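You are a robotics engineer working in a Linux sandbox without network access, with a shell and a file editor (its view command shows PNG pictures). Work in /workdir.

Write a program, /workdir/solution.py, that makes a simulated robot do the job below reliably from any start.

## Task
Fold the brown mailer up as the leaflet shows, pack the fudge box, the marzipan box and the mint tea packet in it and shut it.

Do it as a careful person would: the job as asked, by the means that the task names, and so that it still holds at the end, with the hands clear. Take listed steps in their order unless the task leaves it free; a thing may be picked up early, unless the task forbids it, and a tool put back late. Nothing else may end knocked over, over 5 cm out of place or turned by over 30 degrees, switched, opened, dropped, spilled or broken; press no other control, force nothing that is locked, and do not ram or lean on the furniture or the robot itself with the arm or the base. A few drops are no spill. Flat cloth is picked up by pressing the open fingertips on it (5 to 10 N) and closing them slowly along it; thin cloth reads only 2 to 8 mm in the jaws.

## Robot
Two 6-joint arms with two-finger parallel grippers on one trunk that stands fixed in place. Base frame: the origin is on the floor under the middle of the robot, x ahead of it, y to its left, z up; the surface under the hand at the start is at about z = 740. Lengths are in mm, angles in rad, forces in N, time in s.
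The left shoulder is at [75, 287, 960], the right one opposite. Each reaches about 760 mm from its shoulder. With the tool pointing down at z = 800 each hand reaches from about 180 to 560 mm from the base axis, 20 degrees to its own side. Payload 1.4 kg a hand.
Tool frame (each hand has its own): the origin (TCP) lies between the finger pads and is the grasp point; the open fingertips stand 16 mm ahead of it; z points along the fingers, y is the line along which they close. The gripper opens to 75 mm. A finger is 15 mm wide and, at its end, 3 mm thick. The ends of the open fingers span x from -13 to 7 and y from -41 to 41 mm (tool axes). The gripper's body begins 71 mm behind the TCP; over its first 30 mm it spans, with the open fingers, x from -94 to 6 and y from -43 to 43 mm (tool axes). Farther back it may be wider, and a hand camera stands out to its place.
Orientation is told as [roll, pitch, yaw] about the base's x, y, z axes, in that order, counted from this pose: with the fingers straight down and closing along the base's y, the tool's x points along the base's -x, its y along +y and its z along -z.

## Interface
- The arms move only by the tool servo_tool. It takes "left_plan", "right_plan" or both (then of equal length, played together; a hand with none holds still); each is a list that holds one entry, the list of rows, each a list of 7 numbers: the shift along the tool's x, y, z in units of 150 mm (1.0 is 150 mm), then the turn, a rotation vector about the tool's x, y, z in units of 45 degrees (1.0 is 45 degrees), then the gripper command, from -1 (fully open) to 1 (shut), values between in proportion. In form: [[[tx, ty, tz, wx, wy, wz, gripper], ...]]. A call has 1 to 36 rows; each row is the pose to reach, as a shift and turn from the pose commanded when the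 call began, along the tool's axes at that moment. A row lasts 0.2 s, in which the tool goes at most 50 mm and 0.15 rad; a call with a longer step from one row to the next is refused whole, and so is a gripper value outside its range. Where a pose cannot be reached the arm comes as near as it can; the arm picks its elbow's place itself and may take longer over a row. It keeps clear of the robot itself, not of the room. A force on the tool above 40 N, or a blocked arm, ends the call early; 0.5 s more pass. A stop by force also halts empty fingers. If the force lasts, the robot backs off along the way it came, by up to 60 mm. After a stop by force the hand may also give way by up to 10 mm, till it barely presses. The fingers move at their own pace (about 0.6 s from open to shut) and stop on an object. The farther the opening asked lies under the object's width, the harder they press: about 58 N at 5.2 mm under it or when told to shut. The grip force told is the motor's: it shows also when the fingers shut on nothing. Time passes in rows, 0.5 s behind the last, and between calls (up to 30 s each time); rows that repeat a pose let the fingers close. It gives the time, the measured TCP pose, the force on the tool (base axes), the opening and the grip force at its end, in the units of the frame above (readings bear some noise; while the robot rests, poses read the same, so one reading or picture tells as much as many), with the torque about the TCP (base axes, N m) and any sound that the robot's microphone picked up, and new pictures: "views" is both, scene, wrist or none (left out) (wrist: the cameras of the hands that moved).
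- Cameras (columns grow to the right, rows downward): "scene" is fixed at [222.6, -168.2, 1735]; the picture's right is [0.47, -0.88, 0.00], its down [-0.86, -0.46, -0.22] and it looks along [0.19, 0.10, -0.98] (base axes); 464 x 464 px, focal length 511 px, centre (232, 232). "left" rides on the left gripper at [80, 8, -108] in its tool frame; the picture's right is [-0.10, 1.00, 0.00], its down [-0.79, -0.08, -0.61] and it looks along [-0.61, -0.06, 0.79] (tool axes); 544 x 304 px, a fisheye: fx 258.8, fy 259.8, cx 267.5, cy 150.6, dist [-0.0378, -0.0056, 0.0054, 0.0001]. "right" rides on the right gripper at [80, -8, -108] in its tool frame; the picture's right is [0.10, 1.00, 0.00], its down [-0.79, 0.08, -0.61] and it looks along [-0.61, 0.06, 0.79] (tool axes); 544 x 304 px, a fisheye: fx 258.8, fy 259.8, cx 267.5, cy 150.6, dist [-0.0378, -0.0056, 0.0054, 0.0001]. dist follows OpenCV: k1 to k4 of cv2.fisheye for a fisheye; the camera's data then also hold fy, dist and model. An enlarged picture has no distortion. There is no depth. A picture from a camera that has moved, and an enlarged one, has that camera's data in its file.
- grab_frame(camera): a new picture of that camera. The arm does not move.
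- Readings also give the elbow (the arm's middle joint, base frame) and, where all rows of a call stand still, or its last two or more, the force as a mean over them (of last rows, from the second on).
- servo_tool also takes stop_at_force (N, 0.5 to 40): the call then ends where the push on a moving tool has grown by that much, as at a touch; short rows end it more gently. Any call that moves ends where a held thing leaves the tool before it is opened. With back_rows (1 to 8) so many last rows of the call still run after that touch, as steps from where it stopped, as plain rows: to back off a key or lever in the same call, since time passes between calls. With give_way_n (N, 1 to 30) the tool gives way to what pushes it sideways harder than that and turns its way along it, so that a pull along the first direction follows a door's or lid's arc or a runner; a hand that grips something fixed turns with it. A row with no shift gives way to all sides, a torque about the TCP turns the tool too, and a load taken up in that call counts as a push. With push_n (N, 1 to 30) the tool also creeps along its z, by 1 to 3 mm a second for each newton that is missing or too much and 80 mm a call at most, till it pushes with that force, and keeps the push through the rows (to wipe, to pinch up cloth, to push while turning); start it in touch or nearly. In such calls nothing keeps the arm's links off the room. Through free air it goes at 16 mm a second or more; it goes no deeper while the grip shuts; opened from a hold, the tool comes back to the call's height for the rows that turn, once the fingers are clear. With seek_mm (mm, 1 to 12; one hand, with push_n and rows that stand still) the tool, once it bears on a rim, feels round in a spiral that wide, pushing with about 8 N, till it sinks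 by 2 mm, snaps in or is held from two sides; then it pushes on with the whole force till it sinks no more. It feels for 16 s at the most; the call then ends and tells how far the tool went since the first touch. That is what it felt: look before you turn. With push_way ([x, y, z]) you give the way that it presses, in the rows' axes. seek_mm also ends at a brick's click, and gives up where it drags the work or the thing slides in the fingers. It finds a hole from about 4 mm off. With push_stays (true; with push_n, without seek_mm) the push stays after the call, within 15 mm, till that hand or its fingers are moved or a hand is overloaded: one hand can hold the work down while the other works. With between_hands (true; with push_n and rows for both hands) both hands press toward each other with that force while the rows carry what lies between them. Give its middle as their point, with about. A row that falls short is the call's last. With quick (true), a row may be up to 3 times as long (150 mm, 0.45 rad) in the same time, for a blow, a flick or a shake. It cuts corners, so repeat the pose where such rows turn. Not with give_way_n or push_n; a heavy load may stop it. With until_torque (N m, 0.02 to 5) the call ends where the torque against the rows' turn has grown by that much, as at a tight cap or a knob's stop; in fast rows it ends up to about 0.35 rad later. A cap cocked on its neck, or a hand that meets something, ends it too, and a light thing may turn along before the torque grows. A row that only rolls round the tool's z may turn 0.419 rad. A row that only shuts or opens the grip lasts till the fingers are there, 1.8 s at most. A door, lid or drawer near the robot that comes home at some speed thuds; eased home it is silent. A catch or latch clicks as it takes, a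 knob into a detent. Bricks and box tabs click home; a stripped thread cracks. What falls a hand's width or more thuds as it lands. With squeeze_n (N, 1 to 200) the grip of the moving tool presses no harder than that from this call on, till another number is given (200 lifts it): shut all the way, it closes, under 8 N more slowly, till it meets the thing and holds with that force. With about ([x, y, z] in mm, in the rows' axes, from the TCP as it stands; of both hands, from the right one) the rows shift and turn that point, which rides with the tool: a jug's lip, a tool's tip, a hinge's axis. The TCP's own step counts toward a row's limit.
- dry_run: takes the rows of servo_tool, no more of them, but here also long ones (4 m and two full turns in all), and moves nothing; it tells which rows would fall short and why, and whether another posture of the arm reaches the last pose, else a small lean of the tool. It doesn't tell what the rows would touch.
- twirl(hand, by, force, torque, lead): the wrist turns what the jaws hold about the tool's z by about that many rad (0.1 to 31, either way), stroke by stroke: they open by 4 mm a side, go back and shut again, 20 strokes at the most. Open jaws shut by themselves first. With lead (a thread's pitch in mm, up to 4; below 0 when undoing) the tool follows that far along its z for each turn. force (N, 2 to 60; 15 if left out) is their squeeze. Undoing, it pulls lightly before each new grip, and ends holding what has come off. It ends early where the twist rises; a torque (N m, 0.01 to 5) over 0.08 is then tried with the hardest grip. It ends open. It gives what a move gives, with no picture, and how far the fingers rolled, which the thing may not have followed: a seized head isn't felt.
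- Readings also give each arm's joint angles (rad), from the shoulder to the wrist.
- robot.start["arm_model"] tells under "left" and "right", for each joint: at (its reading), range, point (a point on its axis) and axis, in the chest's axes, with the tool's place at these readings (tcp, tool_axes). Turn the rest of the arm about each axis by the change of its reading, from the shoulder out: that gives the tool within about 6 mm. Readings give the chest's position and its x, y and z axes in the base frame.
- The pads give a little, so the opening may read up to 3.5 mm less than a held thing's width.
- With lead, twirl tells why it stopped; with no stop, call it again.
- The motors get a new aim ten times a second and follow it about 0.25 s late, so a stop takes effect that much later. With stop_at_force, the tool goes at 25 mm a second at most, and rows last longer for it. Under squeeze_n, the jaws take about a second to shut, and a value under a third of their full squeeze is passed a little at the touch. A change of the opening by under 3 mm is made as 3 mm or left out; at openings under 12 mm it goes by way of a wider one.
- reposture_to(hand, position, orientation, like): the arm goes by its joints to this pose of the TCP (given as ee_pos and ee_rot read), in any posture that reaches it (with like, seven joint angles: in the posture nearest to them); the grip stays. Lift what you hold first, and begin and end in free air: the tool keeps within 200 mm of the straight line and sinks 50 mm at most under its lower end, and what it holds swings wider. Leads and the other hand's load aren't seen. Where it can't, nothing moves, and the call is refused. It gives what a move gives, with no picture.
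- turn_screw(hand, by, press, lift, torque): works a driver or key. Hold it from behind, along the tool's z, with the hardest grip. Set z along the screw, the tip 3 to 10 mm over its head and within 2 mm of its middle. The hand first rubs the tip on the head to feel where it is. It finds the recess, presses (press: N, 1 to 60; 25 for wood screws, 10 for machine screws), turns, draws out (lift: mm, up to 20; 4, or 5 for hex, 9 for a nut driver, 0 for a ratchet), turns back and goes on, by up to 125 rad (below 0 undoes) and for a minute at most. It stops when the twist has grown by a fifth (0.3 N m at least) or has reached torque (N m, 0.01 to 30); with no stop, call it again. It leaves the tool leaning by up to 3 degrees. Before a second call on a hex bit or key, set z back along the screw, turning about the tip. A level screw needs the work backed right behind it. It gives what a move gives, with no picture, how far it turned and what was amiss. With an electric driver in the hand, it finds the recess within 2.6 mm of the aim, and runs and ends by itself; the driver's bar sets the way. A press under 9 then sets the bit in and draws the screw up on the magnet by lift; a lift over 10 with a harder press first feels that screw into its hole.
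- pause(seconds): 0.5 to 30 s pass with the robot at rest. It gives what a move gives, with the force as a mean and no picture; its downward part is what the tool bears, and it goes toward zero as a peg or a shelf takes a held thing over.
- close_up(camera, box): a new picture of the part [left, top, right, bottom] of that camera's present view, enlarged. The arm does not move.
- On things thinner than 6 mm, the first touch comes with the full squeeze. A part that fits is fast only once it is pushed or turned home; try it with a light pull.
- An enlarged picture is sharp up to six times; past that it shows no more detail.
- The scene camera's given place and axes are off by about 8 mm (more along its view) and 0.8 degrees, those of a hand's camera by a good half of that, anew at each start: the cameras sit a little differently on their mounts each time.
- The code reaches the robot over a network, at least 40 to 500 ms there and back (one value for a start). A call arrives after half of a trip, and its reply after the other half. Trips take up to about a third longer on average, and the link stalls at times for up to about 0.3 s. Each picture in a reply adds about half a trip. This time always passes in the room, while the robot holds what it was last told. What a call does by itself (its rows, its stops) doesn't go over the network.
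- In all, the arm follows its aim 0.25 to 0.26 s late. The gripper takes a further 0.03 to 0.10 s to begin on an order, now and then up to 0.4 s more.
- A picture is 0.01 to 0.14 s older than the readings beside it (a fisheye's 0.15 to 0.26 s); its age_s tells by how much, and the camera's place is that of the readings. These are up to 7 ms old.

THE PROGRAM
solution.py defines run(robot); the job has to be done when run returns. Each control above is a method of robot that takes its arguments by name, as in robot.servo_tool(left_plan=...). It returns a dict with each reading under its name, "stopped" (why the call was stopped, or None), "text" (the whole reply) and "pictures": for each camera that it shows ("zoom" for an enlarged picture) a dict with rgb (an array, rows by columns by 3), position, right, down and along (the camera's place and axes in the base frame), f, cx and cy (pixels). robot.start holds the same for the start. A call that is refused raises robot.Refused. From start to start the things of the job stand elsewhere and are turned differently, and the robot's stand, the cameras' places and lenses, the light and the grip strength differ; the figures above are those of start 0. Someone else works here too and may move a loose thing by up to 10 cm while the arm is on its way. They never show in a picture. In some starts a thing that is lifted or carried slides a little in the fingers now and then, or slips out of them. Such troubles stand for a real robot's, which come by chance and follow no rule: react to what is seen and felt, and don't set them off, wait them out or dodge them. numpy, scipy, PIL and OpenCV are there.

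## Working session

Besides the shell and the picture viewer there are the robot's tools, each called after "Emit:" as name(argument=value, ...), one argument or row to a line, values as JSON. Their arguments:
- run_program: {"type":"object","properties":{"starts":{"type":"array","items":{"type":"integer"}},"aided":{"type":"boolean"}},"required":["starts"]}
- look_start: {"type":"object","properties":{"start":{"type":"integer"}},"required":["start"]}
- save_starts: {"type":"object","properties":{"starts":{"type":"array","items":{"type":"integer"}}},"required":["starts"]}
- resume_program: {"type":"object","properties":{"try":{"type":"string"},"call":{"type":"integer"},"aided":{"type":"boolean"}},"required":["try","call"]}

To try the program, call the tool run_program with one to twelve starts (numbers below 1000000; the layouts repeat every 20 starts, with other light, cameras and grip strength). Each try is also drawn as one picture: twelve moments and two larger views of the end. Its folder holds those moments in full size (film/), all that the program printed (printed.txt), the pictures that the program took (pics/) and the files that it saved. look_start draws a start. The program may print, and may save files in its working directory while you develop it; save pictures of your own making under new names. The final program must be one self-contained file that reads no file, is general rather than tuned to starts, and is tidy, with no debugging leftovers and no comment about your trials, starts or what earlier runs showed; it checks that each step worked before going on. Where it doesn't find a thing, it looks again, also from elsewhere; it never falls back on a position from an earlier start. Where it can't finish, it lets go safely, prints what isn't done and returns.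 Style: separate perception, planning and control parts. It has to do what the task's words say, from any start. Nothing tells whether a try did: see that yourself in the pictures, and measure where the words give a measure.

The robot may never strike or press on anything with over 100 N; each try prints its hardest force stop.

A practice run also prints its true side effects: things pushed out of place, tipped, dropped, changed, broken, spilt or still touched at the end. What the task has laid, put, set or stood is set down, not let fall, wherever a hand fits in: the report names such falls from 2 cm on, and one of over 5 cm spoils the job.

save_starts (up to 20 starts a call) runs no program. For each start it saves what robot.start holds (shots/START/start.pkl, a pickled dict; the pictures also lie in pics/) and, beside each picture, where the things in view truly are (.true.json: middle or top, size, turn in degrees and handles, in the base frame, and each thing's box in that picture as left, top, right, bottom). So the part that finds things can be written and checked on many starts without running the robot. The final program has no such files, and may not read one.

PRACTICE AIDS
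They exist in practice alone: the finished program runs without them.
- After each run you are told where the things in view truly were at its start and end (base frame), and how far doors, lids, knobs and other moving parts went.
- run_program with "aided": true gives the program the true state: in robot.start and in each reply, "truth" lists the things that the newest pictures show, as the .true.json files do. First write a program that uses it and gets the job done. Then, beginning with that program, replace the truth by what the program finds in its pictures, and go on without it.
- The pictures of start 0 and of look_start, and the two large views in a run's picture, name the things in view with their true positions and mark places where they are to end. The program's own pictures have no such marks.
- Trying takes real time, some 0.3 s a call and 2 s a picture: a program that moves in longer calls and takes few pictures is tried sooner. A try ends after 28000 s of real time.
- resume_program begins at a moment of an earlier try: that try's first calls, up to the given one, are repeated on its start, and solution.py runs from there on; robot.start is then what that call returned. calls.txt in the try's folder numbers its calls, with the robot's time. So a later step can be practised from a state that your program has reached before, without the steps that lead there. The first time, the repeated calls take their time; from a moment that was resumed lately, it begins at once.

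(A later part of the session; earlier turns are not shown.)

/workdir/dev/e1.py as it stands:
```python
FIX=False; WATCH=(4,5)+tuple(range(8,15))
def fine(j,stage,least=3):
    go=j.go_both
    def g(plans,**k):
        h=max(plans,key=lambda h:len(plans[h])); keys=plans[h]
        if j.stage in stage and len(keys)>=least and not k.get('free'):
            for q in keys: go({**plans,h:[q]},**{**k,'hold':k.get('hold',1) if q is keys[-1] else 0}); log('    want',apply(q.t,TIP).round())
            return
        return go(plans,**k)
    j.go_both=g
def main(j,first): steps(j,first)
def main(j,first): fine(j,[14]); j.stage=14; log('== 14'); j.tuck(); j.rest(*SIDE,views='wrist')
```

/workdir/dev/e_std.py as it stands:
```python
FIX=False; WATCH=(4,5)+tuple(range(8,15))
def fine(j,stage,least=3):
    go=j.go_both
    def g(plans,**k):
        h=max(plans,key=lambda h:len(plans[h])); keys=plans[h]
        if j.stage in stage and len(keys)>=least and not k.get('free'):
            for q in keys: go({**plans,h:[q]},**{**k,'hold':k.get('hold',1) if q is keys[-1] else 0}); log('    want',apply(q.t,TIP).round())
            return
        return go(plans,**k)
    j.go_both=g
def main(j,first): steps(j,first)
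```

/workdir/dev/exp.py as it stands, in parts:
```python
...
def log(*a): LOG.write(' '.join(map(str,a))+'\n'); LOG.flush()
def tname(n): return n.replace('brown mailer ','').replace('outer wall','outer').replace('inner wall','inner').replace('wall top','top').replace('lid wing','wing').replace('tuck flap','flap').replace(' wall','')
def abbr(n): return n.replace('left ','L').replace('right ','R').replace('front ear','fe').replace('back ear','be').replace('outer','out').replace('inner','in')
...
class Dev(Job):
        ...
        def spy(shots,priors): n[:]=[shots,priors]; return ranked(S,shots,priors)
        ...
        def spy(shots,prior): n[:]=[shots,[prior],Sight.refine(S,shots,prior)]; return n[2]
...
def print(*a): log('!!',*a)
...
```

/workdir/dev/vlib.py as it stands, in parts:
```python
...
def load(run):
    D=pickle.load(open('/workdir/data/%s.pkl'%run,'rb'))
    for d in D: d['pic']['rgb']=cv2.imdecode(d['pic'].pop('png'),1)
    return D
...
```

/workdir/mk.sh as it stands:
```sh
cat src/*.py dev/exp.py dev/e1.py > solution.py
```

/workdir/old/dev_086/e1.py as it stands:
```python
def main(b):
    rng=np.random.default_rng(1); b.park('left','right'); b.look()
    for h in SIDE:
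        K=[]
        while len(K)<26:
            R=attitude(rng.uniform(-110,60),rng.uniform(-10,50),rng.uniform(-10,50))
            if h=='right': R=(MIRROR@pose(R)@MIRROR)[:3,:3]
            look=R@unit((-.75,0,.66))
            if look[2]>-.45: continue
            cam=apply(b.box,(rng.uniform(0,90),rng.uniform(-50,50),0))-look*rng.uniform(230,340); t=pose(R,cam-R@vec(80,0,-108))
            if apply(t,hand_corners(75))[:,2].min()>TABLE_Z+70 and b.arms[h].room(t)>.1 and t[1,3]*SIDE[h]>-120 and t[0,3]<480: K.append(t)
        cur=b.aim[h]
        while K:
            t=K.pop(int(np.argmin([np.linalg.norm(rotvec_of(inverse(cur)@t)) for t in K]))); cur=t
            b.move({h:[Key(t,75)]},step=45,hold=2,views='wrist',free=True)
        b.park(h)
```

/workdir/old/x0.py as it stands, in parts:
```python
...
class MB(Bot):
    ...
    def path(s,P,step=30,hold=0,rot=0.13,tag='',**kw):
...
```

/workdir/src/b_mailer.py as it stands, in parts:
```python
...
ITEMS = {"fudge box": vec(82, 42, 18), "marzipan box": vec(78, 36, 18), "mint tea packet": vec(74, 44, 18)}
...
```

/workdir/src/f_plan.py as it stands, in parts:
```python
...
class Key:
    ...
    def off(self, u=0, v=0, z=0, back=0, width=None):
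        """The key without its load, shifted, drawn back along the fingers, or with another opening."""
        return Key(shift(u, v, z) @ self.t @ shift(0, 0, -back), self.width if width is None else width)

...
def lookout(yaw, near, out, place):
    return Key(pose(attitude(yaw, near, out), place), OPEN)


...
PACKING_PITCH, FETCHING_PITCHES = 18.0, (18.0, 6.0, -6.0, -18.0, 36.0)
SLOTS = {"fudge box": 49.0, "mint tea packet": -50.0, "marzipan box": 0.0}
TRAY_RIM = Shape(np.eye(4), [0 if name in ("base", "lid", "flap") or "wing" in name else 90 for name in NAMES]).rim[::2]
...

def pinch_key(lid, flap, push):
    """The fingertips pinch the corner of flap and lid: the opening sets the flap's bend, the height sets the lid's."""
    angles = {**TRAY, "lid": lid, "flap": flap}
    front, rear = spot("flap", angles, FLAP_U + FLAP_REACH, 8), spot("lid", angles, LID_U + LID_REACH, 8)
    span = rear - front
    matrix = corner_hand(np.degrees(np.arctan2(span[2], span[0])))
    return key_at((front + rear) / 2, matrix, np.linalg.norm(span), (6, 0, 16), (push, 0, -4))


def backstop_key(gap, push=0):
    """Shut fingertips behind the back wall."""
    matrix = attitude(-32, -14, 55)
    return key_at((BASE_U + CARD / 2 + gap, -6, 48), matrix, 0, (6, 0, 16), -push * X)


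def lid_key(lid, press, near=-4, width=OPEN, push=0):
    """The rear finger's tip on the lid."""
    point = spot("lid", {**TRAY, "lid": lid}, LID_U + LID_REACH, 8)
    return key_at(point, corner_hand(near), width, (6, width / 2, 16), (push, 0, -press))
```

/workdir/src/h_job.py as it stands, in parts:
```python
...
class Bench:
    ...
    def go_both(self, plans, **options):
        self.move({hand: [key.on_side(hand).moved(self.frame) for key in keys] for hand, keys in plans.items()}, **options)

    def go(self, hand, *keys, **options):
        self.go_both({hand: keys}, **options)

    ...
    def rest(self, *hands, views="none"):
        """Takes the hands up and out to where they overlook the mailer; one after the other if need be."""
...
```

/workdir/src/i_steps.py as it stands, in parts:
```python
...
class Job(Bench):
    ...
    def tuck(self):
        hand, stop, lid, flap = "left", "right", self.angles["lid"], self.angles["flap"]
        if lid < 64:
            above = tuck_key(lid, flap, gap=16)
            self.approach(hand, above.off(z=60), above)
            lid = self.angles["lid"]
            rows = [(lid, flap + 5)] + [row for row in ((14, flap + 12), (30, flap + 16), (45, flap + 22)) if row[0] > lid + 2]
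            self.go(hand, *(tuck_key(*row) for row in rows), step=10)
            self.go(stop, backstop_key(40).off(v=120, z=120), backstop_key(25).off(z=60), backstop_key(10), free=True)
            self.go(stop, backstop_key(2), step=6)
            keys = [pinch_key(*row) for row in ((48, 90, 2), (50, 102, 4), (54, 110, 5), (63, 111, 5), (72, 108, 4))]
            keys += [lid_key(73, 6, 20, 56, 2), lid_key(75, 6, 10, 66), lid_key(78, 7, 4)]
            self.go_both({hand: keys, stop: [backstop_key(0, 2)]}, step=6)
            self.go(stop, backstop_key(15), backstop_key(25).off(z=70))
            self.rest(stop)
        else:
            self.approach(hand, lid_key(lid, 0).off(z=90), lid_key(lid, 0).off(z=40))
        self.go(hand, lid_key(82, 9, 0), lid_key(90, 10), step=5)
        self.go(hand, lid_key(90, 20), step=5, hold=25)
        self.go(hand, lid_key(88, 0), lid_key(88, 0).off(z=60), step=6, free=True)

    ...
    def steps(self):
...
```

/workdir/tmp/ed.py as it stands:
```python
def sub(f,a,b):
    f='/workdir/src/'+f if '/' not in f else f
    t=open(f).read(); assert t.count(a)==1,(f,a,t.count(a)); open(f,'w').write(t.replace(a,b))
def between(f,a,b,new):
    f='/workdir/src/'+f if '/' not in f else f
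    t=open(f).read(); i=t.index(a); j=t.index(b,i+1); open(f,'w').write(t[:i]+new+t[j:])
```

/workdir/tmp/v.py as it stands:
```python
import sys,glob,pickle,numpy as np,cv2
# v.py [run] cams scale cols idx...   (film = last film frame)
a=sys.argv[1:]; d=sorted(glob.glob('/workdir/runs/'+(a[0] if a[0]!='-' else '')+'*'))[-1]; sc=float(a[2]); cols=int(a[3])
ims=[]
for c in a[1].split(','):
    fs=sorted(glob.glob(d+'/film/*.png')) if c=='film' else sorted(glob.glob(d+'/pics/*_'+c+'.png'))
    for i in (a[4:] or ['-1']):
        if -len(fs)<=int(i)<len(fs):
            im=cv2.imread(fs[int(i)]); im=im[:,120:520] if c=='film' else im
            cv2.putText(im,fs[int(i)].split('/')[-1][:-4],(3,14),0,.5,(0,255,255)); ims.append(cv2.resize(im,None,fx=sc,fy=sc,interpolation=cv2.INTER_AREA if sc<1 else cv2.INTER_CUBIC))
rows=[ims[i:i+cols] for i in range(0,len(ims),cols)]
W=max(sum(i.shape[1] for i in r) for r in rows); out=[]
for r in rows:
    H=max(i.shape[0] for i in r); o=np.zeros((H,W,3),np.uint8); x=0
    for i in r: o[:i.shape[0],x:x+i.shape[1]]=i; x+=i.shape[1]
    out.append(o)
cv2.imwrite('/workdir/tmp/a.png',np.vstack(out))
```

```bash
cd /workdir; ./lg "" 150; ./lg 121 150 | head -34
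```

```text
--- 125_start6
resume 0.9 124_start6/sta stage 13
== 14
258 L[81 2 199] F[-8 2 -2] w54 M[366 26]0 lid=-1
 glance sh0.64/17 [0 0 0] d[0 -1]0.3
259 L[61 5 181] F[8 -3 5] w54 flap=72 lid=5
 want [70 3 184]
260 L[33 5 173] F[8 -1 6] w54 lid=17
 want [40 3 176]
261 L[-2 6 155] F[5 -2 3] w54 lid=34
 want [6 3 160]
262 L[-29 8 128] F[4 -2 2] w54 M[367 26]0 flap=77 lid=47
 want [-18 3 134]
263 R[75 8 52] F[-1 -1 3] w0
264 R[66 8 44] F[8 2 -4] w0
265 L[-24 7 116] F[-4 2 4] w55 R[65 8 44] F[9 2 -3] w0 flap=90 lid=51
 want [-21 3 119]
266 L[-26 7 108] F[1 -2 2] w49 R[65 8 44] F[8 1 -4] w0 M[366 25]0 flap=98 lid=58
 want [-20 3 114]
267 L[-24 2 105] F[-1 0 1] w45 R[70 8 43] F[1 0 -1] w0 row 2 (left hand): the held thing left the tool; the command M[370 23]1 flap=105 lid=59
268 L[-22 2 106] F[-4 0 1] w45 R[69 8 47] F[3 0 -4] w0 M[371 23]1
 want [-22 3 107]
269 L[-28 4 91] F[2 -3 0] w44 R[68 8 47] F[2 -1 -3] w0 M[370 23]1 flap=109 lid=67
 want [-27 3 94]
270 L[-32 5 78] F[-2 0 5] w44 R[68 8 47] F[2 0 -3] w0 M[370 23]0 flap=106 lid=75
 want [-32 3 80]
271 L[-32 9 78] F[-2 0 1] w56 R[66 8 48] F[2 0 -2] w0 M[367 25]-1 flap=102 lid=73
 want [-38 3 81]
272 L[-37 10 79] F[-2 2 4] w66 R[63 7 48] F[2 0 -1] w0 M[364 25]-2
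 want [-44 3 83]
273 L[-44 10 78] F[-3 2 3] w75 R[61 8 48] F[7 1 -3] w0 M[362 25]-2 flap=100 lid=78
 want [-50 3 82]
274 R[90 8 116] F[0 0 -5] w0 M[361 25]-2
275 R[-39 -209 176] F[5 1 0] w75
276 L[-46 10 75] F[-7 9 31] w74 flap=98 lid=80
277 L[-48 13 72] F[-4 8 33] w74 Lwing=101 flap=95 lid=83
278 L[-46 4 132] F[1 -1 -3] w75 Lwing=98 M[362 22]-2
279 L[-40 211 176] F[-5 0 -2] w75 R[-41 -210 175] F[3 0 1] w75
END stage 14 cpu 0 calls 22 {'Rfe': 90, 'Lout': 90, 'Lfe': 90, 'front': 90, 'Ltop': 85, 'Rtop': 80, 'Rin': 99, 'Rout': 90, 'Lbe': 90, 'Lin': 94, 'back
--- 121_start0
resume 0.6 118_start0/sta stage 13
== 14 shut the lid
shut? False 2.5~0.5 sh0.00 -1.0
313 L[69 4 200] F[-9 3 -2] w54 M[363 32]0
 glance sh0.36/15 [0 0 0] d[-1 -4]-0.3 Lwing:100/96 lid:3/-1
!! shutting the lid: the mailer is not where it was
314 L[86 42 249] F[-2 1 -2] w75
315 L[-41 210 174] F[6 0 0] w75 R[-41 -211 173] F[5 1 1] w75
S@315 n2 sh0.84 lid=2~1.2 d[2 -4]0.3 Rwing:101/97
shut? False 1.6~1.2 sh0.84 -1.0
316 L[77 4 201] F[1 0 2] w54
 glance sh0.79/25 [0 2 0] d[1 -5]-0.5 Rwing:101/97
317 L[59 7 180] F[8 -2 4] w54 flap=77 lid=4
 want [69 3 185]
318 L[30 7 171] F[7 0 4] w54 lid=16
 want [40 3 177]
319 L[-1 6 154] F[5 0 4] w54 flap=73 lid=34
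 want [6 3 161]
320 L[-29 9 127] F[4 -2 3] w54 flap=79 lid=46
 want [-19 3 135]
321 R[75 6 52] F[1 -1 3] w0
322 R[65 6 44] F[8 2 -3] w0
323 L[-24 8 113] F[-2 0 3] w55 R[64 7 44] F[2 -1 -4] w0 M[363 31]0 flap=94 lid=52
 want [-21 3 119]
324 L[-26 8 106] F[2 -1 3] w49 R[64 7 44] F[3 0 -2] w0 flap=101 lid=57
 want [-20 3 114]
325 L[-27 7 99] F[0 -1 2] w45 R[64 7 44] F[3 0 -1] w0 M[364 30]0 flap=108 lid=62
 want [-22 3 107]
326 L[-30 8 85] F[1 -2 0] w44 R[66 7 43] F[3 0 -3] w0 M[366 31]0 lid=71
 want [-27 3 94]
327 L[-31 7 75] F[-2 3 9] w47 R[67 7 43] F[3 0 -2] w0 M[366 31]-1 flap=111 lid=77
 want [-32 3 80]
328 L[-32 8 76] F[-2 1 3] w56 R[65 6 43] F[5 2 -2] w0 M[364 31]-1 flap=102 front=88
```

```bash
cd /workdir; ls runs/125_start6/pics | tr '\n' ' '; python3 tmp/v.py 125_start6 left 0.9 2 -9 -6 -4 -3 -2 -1; cp tmp/a.png tmp/b.png; python3 tmp/v.py 125_start6 right 0.9 2 -4 -3 -2 -1
```

```text
306_left.json 306_left.png 306_right.json 306_right.png 307_left.json 307_left.png 308_left.json 308_left.png 309_left.json 309_left.png 310_left.json 310_left.png 311_left.json 311_left.png 312_right.json 312_right.png 313_right.json 313_right.png 314_left.json 314_left.png 314_right.json 314_right.png 315_left.json 315_left.png 315_right.json 315_right.png 316_left.json 316_left.png 316_right.json 316_right.png 317_left.json 317_left.png 317_right.json 317_right.png 318_left.json 318_left.png 318_right.json 318_right.png 319_left.json 319_left.png 319_right.json 319_right.png 321_left.json 321_left.png 321_right.json 321_right.png 322_left.json 322_left.png 322_right.json 322_right.png 323_left.json 323_left.png 323_right.json 323_right.png 324_right.json 324_right.png 325_right.json 325_right.png 326_left.json 326_left.png 327_left.json 327_left.png 328_left.json 328_left.png 329_left.json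 329_left.png 329_right.json 329_right.png 
```

View /workdir/tmp/b.png

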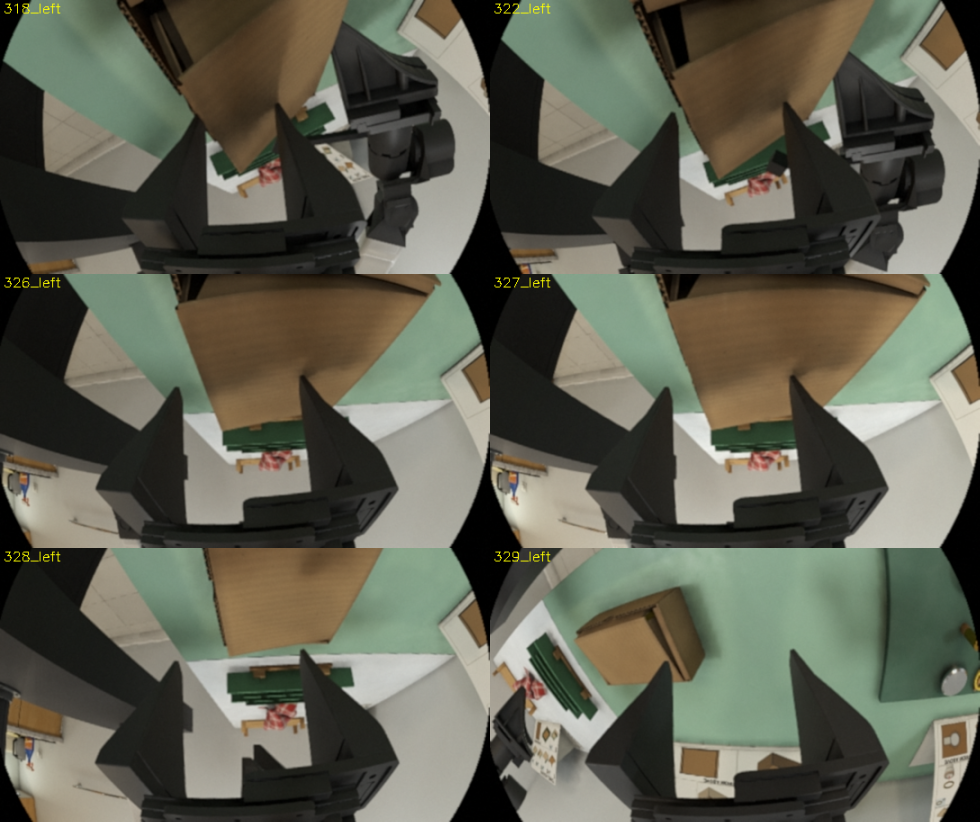

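```bash
cd /workdir; python3 - <<'E'
import cv2,numpy as np,glob
d='runs/125_start6/pics/'
a=[cv2.imread(d+n+'.png') for n in ('306_left','311_left','329_left','329_right')]
c=[a[0][0:220,60:330],a[1][0:220,120:390],a[2][20:170,70:254],a[3][20:170,290:474]]
c=[cv2.resize(x,(490,400),interpolation=cv2.INTER_CUBIC) for x in c]
cv2.imwrite('tmp/a.png',np.vstack([np.hstack(c[:2]),np.hstack(c[2:])]))
import pickle
D=pickle.load(open('runs/125_start6/data3.pkl','rb'))['data']
for x in D: print(x['tbox'][:3,3],{k:(v['centre'],v['yaw'],v.get('tilt')) for k,v in x['items'].items()})
E
ls runs/125_start6 runs/125_start6/film
```

```text
[366.  26. 740.] {'fudge box': ([366.0, 75.0, 752.0], 179.0, 0), 'marzipan box': ([364.0, 26.0, 752.0], 0.0, 0), 'mint tea packet': ([364.0, -24.0, 752.0], -2.0, 0)}
runs/125_start6:
calls.txt
data3.pkl
film
film.png
log.txt
pics
printed.txt
solution.py

runs/125_start6/film:
00_0s.png
01_29s.png
02_69s.png
03_97s.png
04_132s.png
05_189s.png
06_241s.png
07_337s.png
08_423s.png
09_527s.png
10_736s.png
11_802s.png
```

View /workdir/tmp/a.png

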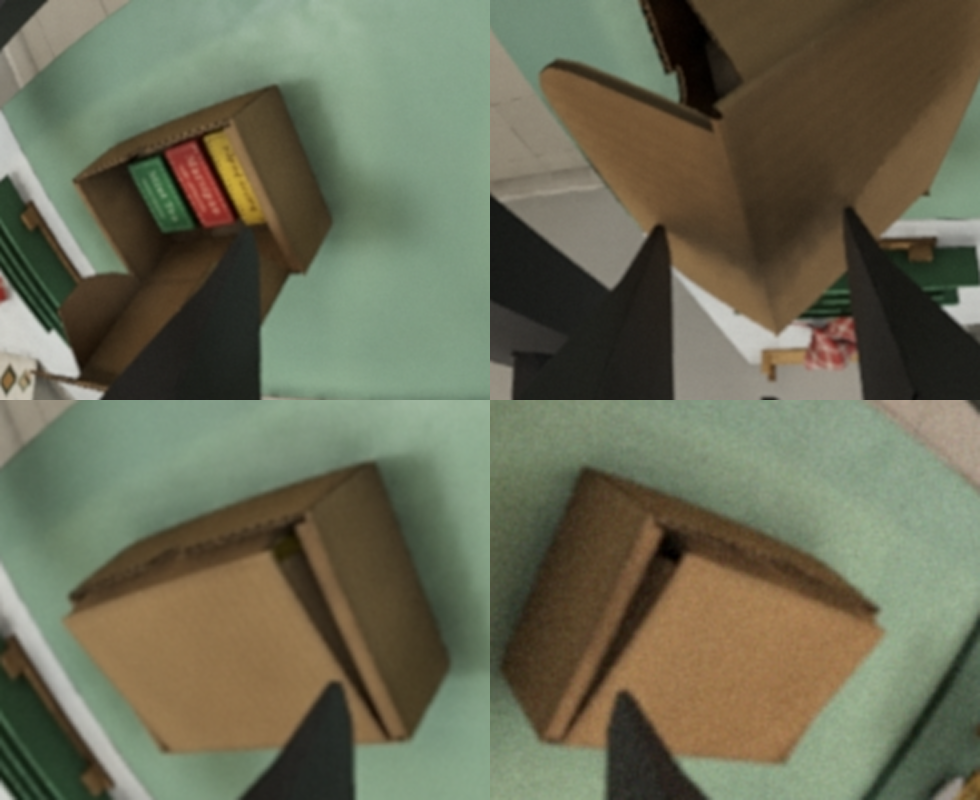

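```bash
cd /workdir; for r in 119 120 121; do ./lg $r 150 | grep -v want | tail -12 | cut -c1-140; done; grep -h "packed?" runs/118_start0/log.txt runs/114_start7/log.txt; ./lg 114_start7 140 14-14 | tail -9
```

```text
 grab
319 L[30 6 174] F[6 -2 3] w66 flap=92 lid=10
 grab
321 L[16 5 165] F[6 -2 4] w66 lid=17
 grab
323 L[4 6 153] F[6 -2 3] w66 flap=95 lid=25
 grab
325 L[-5 8 140] F[3 -1 3] w66 lid=20
 grab
327 L[-6 7 128] F[3 1 4] w66 flap=102 lid=23
 grab
END stage 14 cpu 0 calls 16 {'Lout': 90, 'Ltop': 82, 'Lin': 97, 'Lbe': 90, 'Rfe': 90, 'Lfe': 90, 'Rin': 96, 'Rtop': 83, 'Rout': 90, 'back': 
351 L[-53 10 79] F[-3 1 4] w75 R[63 6 46] F[1 0 -1] w0 M[341 41]-3 flap=102 lid=74
352 R[90 8 112] F[0 0 -4] w0 M[337 42]-3 lid=77
353 R[-22 -210 170] F[5 1 0] w75
354 L[-61 8 70] F[-5 3 18] w75 flap=88 lid=91
355 L[-64 12 67] F[-1 4 24] w75
356 L[-53 4 130] F[1 0 -4] w75 M[338 41]-3 flap=97 lid=82
357 L[-57 207 175] F[-4 -1 -1] w75 R[-23 -213 171] F[1 1 -2] w75
S@357 n2 sh0.83 lid=84~0.7 d[0 -3]0.2 flap:101/97 Rwing:100/96
358 L[-33 136 82] F[-1 1 2] w75
359 L[-49 206 172] F[-5 0 -2] w75
shut? True 84.1~0.7 sh0.83 81.6
END stage 14 cpu 3 calls 47 {'Lout': 90, 'Ltop': 82, 'Lin': 97, 'Lbe': 90, 'Rfe': 90, 'Lfe': 90, 'Rin': 96, 'Rtop': 83, 'Rout': 90, 'back': 
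330 L[-44 9 73] F[-2 0 4] w75 R[61 6 44] F[3 1 -2] w0 M[344 32]-1 lid=79
331 R[92 8 110] F[-1 2 -3] w0 M[341 32]-1 flap=97 lid=82
332 R[-35 -208 170] F[5 1 0] w75 M[340 32]-1
333 L[-51 8 68] F[-6 5 22] w74 flap=88 lid=92
334 L[-56 12 63] F[-1 3 24] w74
335 L[-49 4 127] F[1 0 -4] w75 M[341 32]-1
336 L[-40 210 175] F[-6 -1 -2] w75 R[-37 -210 171] F[4 1 0] w75
S@336 n2 sh0.83 lid=87~0.8 d[-1 -3]-0.1 lid:87/92 flap:100/88 Rwing:101/96
337 L[-32 136 82] F[-1 1 2] w75
338 L[-43 209 173] F[-5 -1 -2] w75
shut? True 89.4~1.1 sh0.85 91.5
END stage 14 cpu 4 calls 26 {'Lout': 90, 'Ltop': 82, 'Lin': 97, 'Lbe': 90, 'Rfe': 90, 'Lfe': 90, 'Rin': 96, 'Rtop': 83, 'Rout': 90, 'back': 
packed? fudg [25.1 69.5] (array([-7., 49., 12.]), '0', 0)
packed? mint [-73.2 -29.7] (array([  2., -50.,  12.]), '-1', 0)
packed? marz [-20.1  77.6] (array([-2.,  1., 12.]), '0', 0)
packed? fudg [26.4 72.4] (array([ 2., 49., 12.]), '0', 0)
packed? mint [-71.8 -28.1] (array([  4., -48.,  12.]), '1', 0)
packed? marz [-19.2  20.3] (array([-4.,  2., 12.]), '0', 0)
257 L[-47 9 69] F[-4 4 18] w74 flap=88 lid=92
258 L[-49 12 65] F[-3 4 22] w74
259 L[-46 4 129] F[2 0 -3] w75
260 L[-38 210 176] F[-6 0 -1] w75 R[-41 -210 170] F[1 1 -3] w75
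S@260 n2 sh0.80 lid=87~0.9 d[0 8]0.2 lid:87/92 flap:100/88
261 L[-31 137 81] F[1 0 3] w75
262 L[-43 207 173] F[-4 0 -2] w75
shut? True 91.3~1.1 sh0.74 91.5
END stage 14 cpu 32 calls 262 {'Lfe': 90, 'Rin': 100, 'Rtop': 79, 'Rout': 90, 'Rfe': 90, 'front': 89, 'Lout': 90, 'Ltop': 81, 'Rbe': 90, 'Li
```

```bash
cd /workdir; cp dev/e_std.py dev/e1.py; cat >> dev/e1.py <<'E'
def main(j,first):
    j.stage=14; log('== 14'); h='left'
    def show():
        r=j.spy.r.grab_frame(camera='scene'); T={t['name']:t for t in r['truth']+j.control.reading['truth']}
        log('   ',{abbr(tname(n)):t['now'] for n,t in T.items() if 'now' in t and 'mailer' in n},[(n[:4],t['centre'],t['yaw'],t['tilt']) for n,t in T.items() if n in ITEMS or n=='brown mailer'])
    j.go(h,lid_key(82,0).off(z=40),free=True); show()
    for a,p in ((82,4),(86,8),(90,12),(90,20),(88,25)):
        j.go(h,lid_key(a,p,0),step=5,hold=4); show()
    j.go(h,lid_key(82,0).off(z=40),free=True); j.rest('left')
    j.go('left',lookout(-90,0,30,(-40,110,100)),free=True,hold=2); show()
    j.spy.r.close_up(camera='left',box=[170,0,370,130])
E
sh mk.sh; python3 - <<'E'
import json,glob
for t in json.load(open(glob.glob('/workdir/shots/6/pics/*scene.true.json')[0]))['things']:
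    if 'box' in t['name'] or 'mint' in t['name'] or 'wing' in t['name'] or 'inside' in t['name']: print(t)
E
```

```text
{'name': 'fudge box', 'centre': [489.0, 316.0, 749.0], 'size': [82.0, 42.0, 18.0], 'yaw': -178.0, 'tilt': 0, 'foot_top_z': [740.0, 758.0]}
{'name': 'brown mailer inside', 'top': [383.0, 117.0, 743.0], 'size': [142.0, 91.0], 'yaw': -91.0}
{'name': 'marzipan box', 'centre': [330.0, -158.0, 749.0], 'size': [78.0, 36.0, 18.0], 'yaw': -39.0, 'tilt': 0, 'foot_top_z': [740.0, 758.0], 'box': [264, 358, 306, 379]}
{'name': 'mint tea packet', 'centre': [574.0, -136.0, 749.0], 'size': [74.0, 44.0, 18.0], 'yaw': 32.0, 'tilt': 0, 'foot_top_z': [740.0, 758.0], 'box': [350, 259, 381, 300]}
```

Emit:
resume_program(
  try="125_start6",
  call=279,
  aided=true,
)

```text
start 6: the program ran to its end; ended at 831 s after 17 calls; force stops 0; side effects: none; picture: runs/126_start6/film.png
truly, at the start (base frame, mm): brown mailer middle [379.0, 117.0, 741.0], turned -91.0 degrees; fudge box middle [489.0, 316.0, 749.0], turned -178.0 degrees; brown mailer inside top [383.0, 117.0, 743.0], turned -91.0 degrees; marzipan box middle [330.0, -158.0, 749.0], turned -39.0 degrees; mint tea packet middle [574.0, -136.0, 749.0], turned 32.0 degrees; brown mailer right front ear middle [287.0, 3.0, 741.0], turned to -0.0 degrees (shut 90.0, open 0.0); brown mailer left outer wall middle [381.0, 242.0, 741.0], turned to -0.0 degrees (shut 90.0, open 0.0); brown mailer left front ear middle [292.0, 235.0, 741.0], turned to -0.0 degrees (shut 90.0, open 0.0); brown mailer front wall middle [289.0, 119.0, 741.0], turned to 0.0 degrees (shut 90.0, open 0.0); brown mailer left wall top middle [382.0, 277.0, 741.0], turned to 0.0 degrees (shut 90.0, open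 0.0); brown mailer right wall top middle [376.0, -43.0, 741.0], turned to 0.0 degrees (shut 90.0, open 0.0); brown mailer right inner wall middle [375.0, -77.0, 741.0], turned to 0.0 degrees (shut 90.0, open 0.0); brown mailer right outer wall middle [376.0, -8.0, 741.0], turned to -0.0 degrees (shut 90.0, open 0.0); brown mailer left back ear middle [470.0, 231.0, 741.0], turned to 0.0 degrees (shut 90.0, open 0.0); brown mailer left inner wall middle [383.0, 311.0, 741.0], turned to 0.0 degrees (shut 90.0, open 0.0); brown mailer back wall middle [469.0, 115.0, 741.0], turned to -0.0 degrees (shut 90.0, open 0.0)
truly, at the end (base frame, mm): brown mailer middle [362.0, 22.0, 741.0], turned -92.0 degrees; brown mailer left wall top middle [366.0, 112.0, 805.0], turned to 85.1 degrees (shut 90.0, open 0.0); brown mailer left outer wall middle [366.0, 115.0, 773.0], turned to 89.6 degrees (shut 90.0, open 0.0); brown mailer left lid wing middle [366.0, 101.0, 779.0], turned to 98.2 degrees (shut 90.0, open 0.0); brown mailer left inner wall middle [366.0, 108.0, 774.0], turned to 94.3 degrees (shut 90.0, open 0.0); brown mailer lid middle [363.0, 22.0, 802.0], turned to 91.5 degrees (shut 90.0, open 0.0); brown mailer front wall middle [303.0, 24.0, 773.0], turned to 89.5 degrees (shut 90.0, open 0.0); brown mailer tuck flap middle [306.0, 24.0, 772.0], turned to 88.1 degrees (shut 90.0, open 0.0); brown mailer back wall middle [421.0, 20.0, 773.0], turned to 90.8 degrees (shut 90.0, open 0.0); brown mailer right wall top middle [359.0, -68.0, 805.0], turned to 80.4 degrees (shut 90.0, open 0.0); brown mailer right outer wall middle [359.0, -71.0, 773.0], turned to 89.6 degrees (shut 90.0, open 0.0); brown mailer right inner wall middle [359.0, -64.0, 775.0], turned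 to 98.8 degrees (shut 90.0, open 0.0); brown mailer right lid wing middle [361.0, -57.0, 779.0], turned to 97.5 degrees (shut 90.0, open 0.0); long slat middle [411.0, -303.0, 770.0], turned -180.0 degrees; short slat middle [411.0, -343.0, 770.0], turned -180.0 degrees; long slat middle [411.0, -383.0, 770.0], turned -180.0 degrees
truly, parts that move: brown mailer right front ear turns from 90 (shut) to 0 (open) degrees: -0 at the start, -0 to -0 on the way, -0 at the end; brown mailer left outer wall turns from 90 (shut) to 0 (open) degrees: -0 at the start, -0 to 89.6 on the way, 89.6 at the end; brown mailer left front ear turns from 90 (shut) to 0 (open) degrees: -0 at the start, -0 to 89.5 on the way, 89.5 at the end; brown mailer front wall turns from 90 (shut) to 0 (open) degrees: 0 at the start, 0 to 89.6 on the way, 89.5 at the end; brown mailer left wall top turns from 90 (shut) to 0 (open) degrees: 0 at the start, 0 to 85.1 on the way, 85.1 at the end; brown mailer right wall top turns from 90 (shut) to 0 (open) degrees: 0 at the start, 0 to 80.4 on the way, 80.4 at the end; brown mailer right inner wall turns from 90 (shut) to 0 (open) degrees: 0 at the start, 0 to 98.8 on the way, 98.8 at the end; brown mailer right outer wall turns from 90 (shut) to 0 (open) degrees: -0 at the start, -0 to 89.6 on the way, 89.6 at the end
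```

```bash
cd /workdir; ./lg "" 420
```

```text
--- 126_start6
resume 10.6 124_start6/sta stage 14
== 14
280 L[-52 7 120] F[-4 2 0] w75 M[362 22]-2 back=89
 {'flap': 96.0, 'lid': 81.7, 'front': 89.5, 'Ltop': 85.1, 'Lwing': 98.3, 'Lfe': 89.5, 'Lin': 94.3, 'Rwing': 97.5, 'Lout': 89.6, 'Rtop': 80.4, 'back': 89.0, 'Rout': 89.6} [('brow', [362.0, 22.0, 741.0], -92.0, 0), ('mint', [362.0, -26.0, 752.0], -4.0, 0), ('fudg', [367.0, 70.0, 752.0], 176.0, 0), ('marz', [362.0, 25.0, 752.0], -3.0, 0)]
282 L[-57 7 76] F[-1 0 3] w75 M[363 22]-2 flap=91 lid=89
 {'flap': 90.7, 'front': 89.5, 'lid': 88.7, 'Lfe': 89.5, 'Lwing': 98.2, 'Ltop': 85.1, 'Lin': 94.3, 'Lout': 89.6, 'Rwing': 97.5, 'Rtop': 80.4, 'back': 89.6, 'Rout': 89.6} [('brow', [363.0, 22.0, 741.0], -92.0, 0), ('mint', [362.0, -26.0, 752.0], -4.0, 0)]
284 L[-59 8 69] F[-4 3 8] w75 back=91 flap=88 lid=92
 {'front': 89.5, 'flap': 88.1, 'lid': 91.5, 'Lfe': 89.5, 'Lwing': 98.2, 'Ltop': 85.1, 'Lin': 94.3, 'Lout': 89.6, 'Rwing': 97.5, 'Rtop': 80.4, 'Rin': 98.8, 'back': 90.8, 'Rout': 89.6} [('mint', [362.0, -26.0, 752.0], -4.0, 0), ('brow', [363.0, 22.0, 741.0], -92.0, 0)]
286 L[-60 8 67] F[-3 4 22] w74
 {'front': 89.5, 'flap': 88.1, 'lid': 91.5, 'Lfe': 89.5, 'Lwing': 98.2, 'Ltop': 85.1, 'Lin': 94.3, 'Lout': 89.6, 'Rwing': 97.5, 'Rtop': 80.4, 'Rin': 98.8, 'back': 90.8, 'Rout': 89.6} [('mint', [362.0, -26.0, 752.0], -4.0, 0)]
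288 L[-62 12 63] F[-3 2 24] w74
 {'front': 89.5, 'flap': 88.1, 'lid': 91.5, 'Lfe': 89.5, 'Lwing': 98.2, 'Ltop': 85.1, 'Lin': 94.3, 'Lout': 89.6, 'Rwing': 97.5, 'Rtop': 80.4, 'Rin': 98.8, 'back': 90.8, 'Rout': 89.6} [('mint', [362.0, -26.0, 752.0], -4.0, 0)]
290 L[-63 12 63] F[-2 3 22] w75
 {'front': 89.5, 'flap': 88.1, 'lid': 91.5, 'Lfe': 89.5, 'Lwing': 98.2, 'Ltop': 85.1, 'Lin': 94.3, 'Lout': 89.6, 'Rwing': 97.5, 'Rtop': 80.4, 'Rin': 98.8, 'back': 90.8, 'Rout': 89.6} [('mint', [362.0, -26.0, 752.0], -4.0, 0)]
292 L[-48 2 119] F[0 -1 -4] w75
293 L[-39 208 173] F[-4 -2 -2] w75
294 L[-41 104 85] F[0 1 1] w75 M[362 22]-2
 {'Ltop': 85.1, 'Lout': 89.6, 'Lwing': 98.2, 'Lin': 94.3, 'lid': 91.5, 'front': 89.5, 'flap': 88.1, 'back': 90.8, 'Rtop': 80.4, 'Rout': 89.6, 'Rin': 98.8, 'Rwing': 97.5} [('brow', [362.0, 22.0, 741.0], -92.0, 0), ('mint', [362.0, -26.0, 752.0], -4.0, 0)]
END stage 14 cpu 0 calls 9 {'Rfe': 90, 'Lout': 90, 'Lfe': 90, 'front': 90, 'Ltop': 85, 'Rtop': 80, 'Rin': 99, 'Rout': 90, 'Lbe': 90, 'Lin': 94, 'back': 91, 'Rbe': 90, 'Rwing': 98, 'Lwing': 98, 'lid': 92, 'flap': 88}
```

```bash
cd /workdir; python3 - <<'E'
import sys; sys.path.insert(0,'tmp')
from ed import *
sub('src/f_plan.py','SLOTS = {"fudge box": 49.0, "mint tea packet": -50.0,','SLOTS = {"fudge box": 47.0, "mint tea packet": -48.0,')
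sub('src/f_plan.py','(6, 0, 16), (push, 0, -4))','(6, 0, 16), (push, 0, -press))')
sub('src/f_plan.py','def pinch_key(lid, flap, push):','def pinch_key(lid, flap, push, press):')
sub('src/i_steps.py','''            keys = [pinch_key(*row) for row in ((48, 90, 2), (50, 102, 4), (54, 110, 5), (63, 111, 5), (72, 108, 4))]
''','''            high = max(lid - 3, 47)
            keys = [pinch_key(high, *row) for row in ((90, 2, 3), (104, 4, 2), (118, 5, 1))]
            self.go_both({hand: keys, stop: [backstop_key(0, 2)]}, step=4, hold=3)
            keys = [pinch_key(*row) for row in ((58, 118, 5, 2), (65, 118, 5, 3), (72, 108, 4, 4))]
''')
E
cp dev/e_std.py dev/e1.py; cat >> dev/e1.py <<'E'
def main(j,first): steps(j,14)
E
sh mk.sh
```

```text
(no output)
```

Emit:
resume_program(
  try="124_start6",
  call=257,
  aided=true,
)

```text
start 6: the program ran to its end; ended at 813 s after 17 calls; force stops 0; side effects: none; picture: runs/127_start6/film.png
truly, at the start (base frame, mm): brown mailer middle [379.0, 117.0, 741.0], turned -91.0 degrees; fudge box middle [489.0, 316.0, 749.0], turned -178.0 degrees; brown mailer inside top [383.0, 117.0, 743.0], turned -91.0 degrees; marzipan box middle [330.0, -158.0, 749.0], turned -39.0 degrees; mint tea packet middle [574.0, -136.0, 749.0], turned 32.0 degrees; brown mailer right front ear middle [287.0, 3.0, 741.0], turned to -0.0 degrees (shut 90.0, open 0.0); brown mailer left outer wall middle [381.0, 242.0, 741.0], turned to -0.0 degrees (shut 90.0, open 0.0); brown mailer left front ear middle [292.0, 235.0, 741.0], turned to -0.0 degrees (shut 90.0, open 0.0); brown mailer front wall middle [289.0, 119.0, 741.0], turned to 0.0 degrees (shut 90.0, open 0.0); brown mailer left wall top middle [382.0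, 277.0, 741.0], turned to 0.0 degrees (shut 90.0, open 0.0); brown mailer right wall top middle [376.0, -43.0, 741.0], turned to 0.0 degrees (shut 90.0, open 0.0); brown mailer right inner wall middle [375.0, -77.0, 741.0], turned to 0.0 degrees (shut 90.0, open 0.0); brown mailer right outer wall middle [376.0, -8.0, 741.0], turned to -0.0 degrees (shut 90.0, open 0.0); brown mailer left back ear middle [470.0, 231.0, 741.0], turned to 0.0 degrees (shut 90.0, open 0.0); brown mailer left inner wall middle [383.0, 311.0, 741.0], turned to 0.0 degrees (shut 90.0, open 0.0); brown mailer back wall middle [469.0, 115.0, 741.0], turned to -0.0 degrees (shut 90.0, open 0.0)
truly, at the end (base frame, mm): brown mailer left wall top middle [356.0, 115.0, 805.0], turned to 85.0 degrees (shut 90.0, open 0.0); brown mailer right wall top middle [359.0, -66.0, 805.0], turned to 80.4 degrees (shut 90.0, open 0.0); brown mailer left outer wall middle [355.0, 118.0, 773.0], turned to 89.6 degrees (shut 90.0, open 0.0); brown mailer left inner wall middle [356.0, 111.0, 774.0], turned to 94.3 degrees (shut 90.0, open 0.0); brown mailer right outer wall middle [359.0, -69.0, 773.0], turned to 89.6 degrees (shut 90.0, open 0.0); brown mailer left lid wing middle [357.0, 103.0, 779.0], turned to 98.1 degrees (shut 90.0, open 0.0); brown mailer right inner wall middle [359.0, -62.0, 775.0], turned to 98.8 degrees (shut 90.0, open 0.0); brown mailer right lid wing middle [360.0, -54.0, 779.0], turned to 97.5 degrees (shut 90.0, open 0.0); long slat middle [411.0, -303.0, 770.0], turned -180.0 degrees; short slat middle [411.0, -343.0, 770.0], turned -180.0 degrees; brown mailer lid middle [358.0, 25.0, 802.0], turned to 91.5 degrees (shut 90.0, open 0.0); long slat middle [411.0, -383.0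, 770.0], turned -180.0 degrees; brown mailer front wall middle [298.0, 23.0, 773.0], turned to 89.3 degrees (shut 90.0, open 0.0); brown mailer tuck flap middle [301.0, 23.0, 772.0], turned to 88.1 degrees (shut 90.0, open 0.0); slat stand middle [411.0, -363.0, 752.0], turned -90.0 degrees; brown mailer back wall middle [416.0, 26.0, 773.0], turned to 90.8 degrees (shut 90.0, open 0.0)
truly, parts that move: brown mailer right front ear turns from 90 (shut) to 0 (open) degrees: -0 at the start, -0 to -0 on the way, -0 at the end; brown mailer left outer wall turns from 90 (shut) to 0 (open) degrees: -0 at the start, -0 to 89.6 on the way, 89.6 at the end; brown mailer left front ear turns from 90 (shut) to 0 (open) degrees: -0 at the start, -0 to 89.5 on the way, 89.5 at the end; brown mailer front wall turns from 90 (shut) to 0 (open) degrees: 0 at the start, 0 to 89.9 on the way, 89.3 at the end; brown mailer left wall top turns from 90 (shut) to 0 (open) degrees: 0 at the start, 0 to 85.1 on the way, 85 at the end; brown mailer right wall top turns from 90 (shut) to 0 (open) degrees: 0 at the start, 0 to 80.4 on the way, 80.4 at the end; brown mailer right inner wall turns from 90 (shut) to 0 (open) degrees: 0 at the start, 0 to 98.8 on the way, 98.8 at the end; brown mailer right outer wall turns from 90 (shut) to 0 (open) degrees: -0 at the start, -0 to 89.6 on the way, 89.6 at the end
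```

```bash
cd /workdir; ./lg "" 150 | head -40
```

```text
--- 127_start6
resume 0.9 124_start6/sta stage 13
== 14 shut the lid
shut? False 0.6~0.5 sh0.00 1.4
258 L[81 2 199] F[-3 0 0] w54 M[366 26]0 lid=-1
 glance sh0.65/17 [0 0 0] d[0 -1]0.3
259 L[-29 8 127] F[4 -2 2] w54 M[367 26]0 flap=76 lid=47
260 R[75 8 52] F[-1 -1 3] w0
261 R[66 8 44] F[9 2 -4] w0
262 L[-18 1 115] F[0 -3 3] w41 R[71 8 43] F[9 1 -4] w0 M[372 22]2 flap=105 lid=57
263 L[-46 8 77] F[-2 1 3] w75 R[63 6 43] F[5 1 -2] w0 M[358 24]1 flap=99 lid=79
264 R[91 9 112] F[-1 1 -4] w0 M[357 25]1
265 R[-40 -210 169] F[5 2 0] w75
266 L[-49 8 69] F[-5 6 18] w75 flap=88 lid=92
267 L[-53 11 65] F[-1 4 23] w75
268 L[-48 4 129] F[0 0 -3] w75
269 L[-39 210 174] F[-6 0 -2] w75 R[-40 -211 171] F[0 1 -1] w75
270 L[1 180 213] F[2 1 -2] w75 R[1 -180 213] F[3 0 -1] w75
271 L[12 210 244] F[-3 1 -3] w75 R[12 -210 242] F[3 1 0] w75
272 L[-39 214 175] F[-1 1 3] w75 R[-42 -212 174] F[-1 -1 2] w75
S@272 n6 sh0.96 lid=89~6.5 d[-1 0]0.9
273 L[-31 135 81] F[3 1 0] w75
274 L[-32 210 173] F[-2 0 -1] w75
shut? True 88.2~1.0 sh0.94 91.5
END stage 14 cpu 4 calls 17 {'Rfe': 90, 'Lout': 90, 'Lfe': 90, 'front': 89, 'Ltop': 85, 'Rtop': 80, 'Rin': 99, 'Rout': 90, 'Lbe': 90, 'Lin': 94, 'back
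```

```bash
cd /workdir; python3 - <<'E'
import sys; sys.path.insert(0,'tmp')
from ed import *
between('src/i_steps.py','            high = max(lid - 3, 47)','            self.go(stop, backstop_key(15)','''            high = max(lid - 3, 48)
            rows = [(high, 90, 3, 3), (high, 104, 6, 4), (high, 114, 8, 5)]
            self.go_both({hand: [pinch_key(*row) for row in rows], stop: [backstop_key(0, row[2] - 2) for row in rows]}, step=4, hold=3)
            rows = [(56, 114, 8, 5), (64, 114, 8, 5), (71, 108, 5, 4)]
            keys = [pinch_key(*row) for row in rows] + [lid_key(73, 6, 20, 56, 2), lid_key(75, 6, 10, 66), lid_key(78, 7, 4)]
            self.go_both({hand: keys, stop: [backstop_key(0, row[2] - 2) for row in rows] + [backstop_key(0, 1)]}, step=6)
''')
E
sed -n '/def tuck/,/def withdraw/p' src/i_steps.py
cp dev/e_std.py dev/e1.py; cat >> dev/e1.py <<'E'
def fine(j,stage,least=3):
    go=j.go_both
    def g(plans,**k):
        n=max(len(v) for v in plans.values())
        if j.stage in stage and n>=least and len(plans)==2 and not k.get('free'):
            for i in range(n): go({h:[v[min(i,len(v)-1)]] for h,v in plans.items()},**{**k,'hold':k.get('hold',1) if i==n-1 else 0})
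            return
        return go(plans,**k)
    j.go_both=g
def main(j,first): fine(j,[14]); j.stage=14; j.tuck()
E
sh mk.sh
```

```text
    def tuck(self):
        hand, stop, lid, flap = "left", "right", self.angles["lid"], self.angles["flap"]
        if lid < 64:
            above = tuck_key(lid, flap, gap=16)
            self.approach(hand, above.off(z=60), above)
            lid = self.angles["lid"]
            rows = [(lid, flap + 5)] + [row for row in ((14, flap + 12), (30, flap + 16), (45, flap + 22)) if row[0] > lid + 2]
            self.go(hand, *(tuck_key(*row) for row in rows), step=10)
            self.go(stop, backstop_key(40).off(v=120, z=120), backstop_key(25).off(z=60), backstop_key(10), free=True)
            self.go(stop, backstop_key(2), step=6)
            high = max(lid - 3, 48)
            rows = [(high, 90, 3, 3), (high, 104, 6, 4), (high, 114, 8, 5)]
            self.go_both({hand: [pinch_key(*row) for row in rows], stop: [backstop_key(0, row[2] - 2) for row in rows]}, step=4, hold=3)
            rows = [(56, 114, 8, 5), (64, 114, 8, 5), (71, 108, 5, 4)]
            keys = [pinch_key(*row) for row in rows] + [lid_key(73, 6, 20, 56, 2), lid_key(75, 6, 10, 66), lid_key(78, 7, 4)]
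            self.go_both({hand: keys, stop: [backstop_key(0, row[2] - 2) for row in rows] + [backstop_key(0, 1)]}, step=6)
            self.go(stop, backstop_key(15), backstop_key(25).off(z=70))
            self.rest(stop)
        else:
            self.approach(hand, lid_key(lid, 0).off(z=90), lid_key(lid, 0).off(z=40))
        self.go(hand, lid_key(82, 9, 0), lid_key(90, 10), step=5)
        self.go(hand, lid_key(90, 20), step=5, hold=25)
        self.go(hand, lid_key(88, 0), lid_key(88, 0).off(z=60), step=6, free=True)

    def withdraw(self, refusal):
```

Emit:
resume_program(
  try="124_start6",
  call=257,
  aided=true,
)

```text
start 6: the program ran to its end; ended at 795 s after 18 calls; force stops 0; side effects: none; picture: runs/128_start6/film.png
truly, at the start (base frame, mm): brown mailer middle [379.0, 117.0, 741.0], turned -91.0 degrees; fudge box middle [489.0, 316.0, 749.0], turned -178.0 degrees; brown mailer inside top [383.0, 117.0, 743.0], turned -91.0 degrees; marzipan box middle [330.0, -158.0, 749.0], turned -39.0 degrees; mint tea packet middle [574.0, -136.0, 749.0], turned 32.0 degrees; brown mailer right front ear middle [287.0, 3.0, 741.0], turned to -0.0 degrees (shut 90.0, open 0.0); brown mailer left outer wall middle [381.0, 242.0, 741.0], turned to -0.0 degrees (shut 90.0, open 0.0); brown mailer left front ear middle [292.0, 235.0, 741.0], turned to -0.0 degrees (shut 90.0, open 0.0); brown mailer front wall middle [289.0, 119.0, 741.0], turned to 0.0 degrees (shut 90.0, open 0.0); brown mailer left wall top middle [382.0, 277.0, 741.0], turned to 0.0 degrees (shut 90.0, open 0.0); brown mailer right wall top middle [376.0, -43.0, 741.0], turned to 0.0 degrees (shut 90.0, open 0.0); brown mailer right inner wall middle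 [375.0, -77.0, 741.0], turned to 0.0 degrees (shut 90.0, open 0.0); brown mailer right outer wall middle [376.0, -8.0, 741.0], turned to -0.0 degrees (shut 90.0, open 0.0); brown mailer left back ear middle [470.0, 231.0, 741.0], turned to 0.0 degrees (shut 90.0, open 0.0); brown mailer left inner wall middle [383.0, 311.0, 741.0], turned to 0.0 degrees (shut 90.0, open 0.0); brown mailer back wall middle [469.0, 115.0, 741.0], turned to -0.0 degrees (shut 90.0, open 0.0)
truly, at the end (base frame, mm): brown mailer lid middle [360.0, 26.0, 802.0], turned to 91.5 degrees (shut 90.0, open 0.0); brown mailer front wall middle [300.0, 26.0, 773.0], turned to 89.3 degrees (shut 90.0, open 0.0); brown mailer tuck flap middle [304.0, 26.0, 772.0], turned to 88.1 degrees (shut 90.0, open 0.0); brown mailer left wall top middle [359.0, 116.0, 805.0], turned to 85.1 degrees (shut 90.0, open 0.0); brown mailer left lid wing middle [360.0, 105.0, 779.0], turned to 98.2 degrees (shut 90.0, open 0.0); brown mailer right wall top middle [360.0, -64.0, 805.0], turned to 80.4 degrees (shut 90.0, open 0.0); brown mailer left front ear middle [326.0, 116.0, 772.0], turned to 89.5 degrees (shut 90.0, open 0.0); brown mailer left inner wall middle [359.0, 113.0, 774.0], turned to 94.2 degrees (shut 90.0, open 0.0); brown mailer right lid wing middle [361.0, -53.0, 779.0], turned to 97.5 degrees (shut 90.0, open 0.0); brown mailer left outer wall middle [359.0, 120.0, 773.0], turned to 89.6 degrees (shut 90.0, open 0.0); brown mailer back wall middle [418.0, 26.0, 773.0], turned to 90.8 degrees (shut 90.0, open 0.0); brown mailer right inner wall middle [360.0, -60.0, 775.0], turned to 98.8 degrees (shut 90.0, open 0.0); brown mailer right outer wall middle [360.0, -67.0, 773.0], turned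 to 89.6 degrees (shut 90.0, open 0.0); long slat middle [411.0, -303.0, 770.0], turned -180.0 degrees; short slat middle [411.0, -343.0, 770.0], turned -180.0 degrees; long slat middle [411.0, -383.0, 770.0], turned -180.0 degrees
truly, parts that move: brown mailer right front ear turns from 90 (shut) to 0 (open) degrees: -0 at the start, -0 to -0 on the way, -0 at the end; brown mailer left outer wall turns from 90 (shut) to 0 (open) degrees: -0 at the start, -0 to 89.6 on the way, 89.6 at the end; brown mailer left front ear turns from 90 (shut) to 0 (open) degrees: -0 at the start, -0 to 89.5 on the way, 89.5 at the end; brown mailer front wall turns from 90 (shut) to 0 (open) degrees: 0 at the start, 0 to 89.4 on the way, 89.3 at the end; brown mailer left wall top turns from 90 (shut) to 0 (open) degrees: 0 at the start, 0 to 85.1 on the way, 85.1 at the end; brown mailer right wall top turns from 90 (shut) to 0 (open) degrees: 0 at the start, 0 to 80.4 on the way, 80.4 at the end; brown mailer right inner wall turns from 90 (shut) to 0 (open) degrees: 0 at the start, 0 to 98.8 on the way, 98.8 at the end; brown mailer right outer wall turns from 90 (shut) to 0 (open) degrees: -0 at the start, -0 to 89.6 on the way, 89.6 at the end
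```

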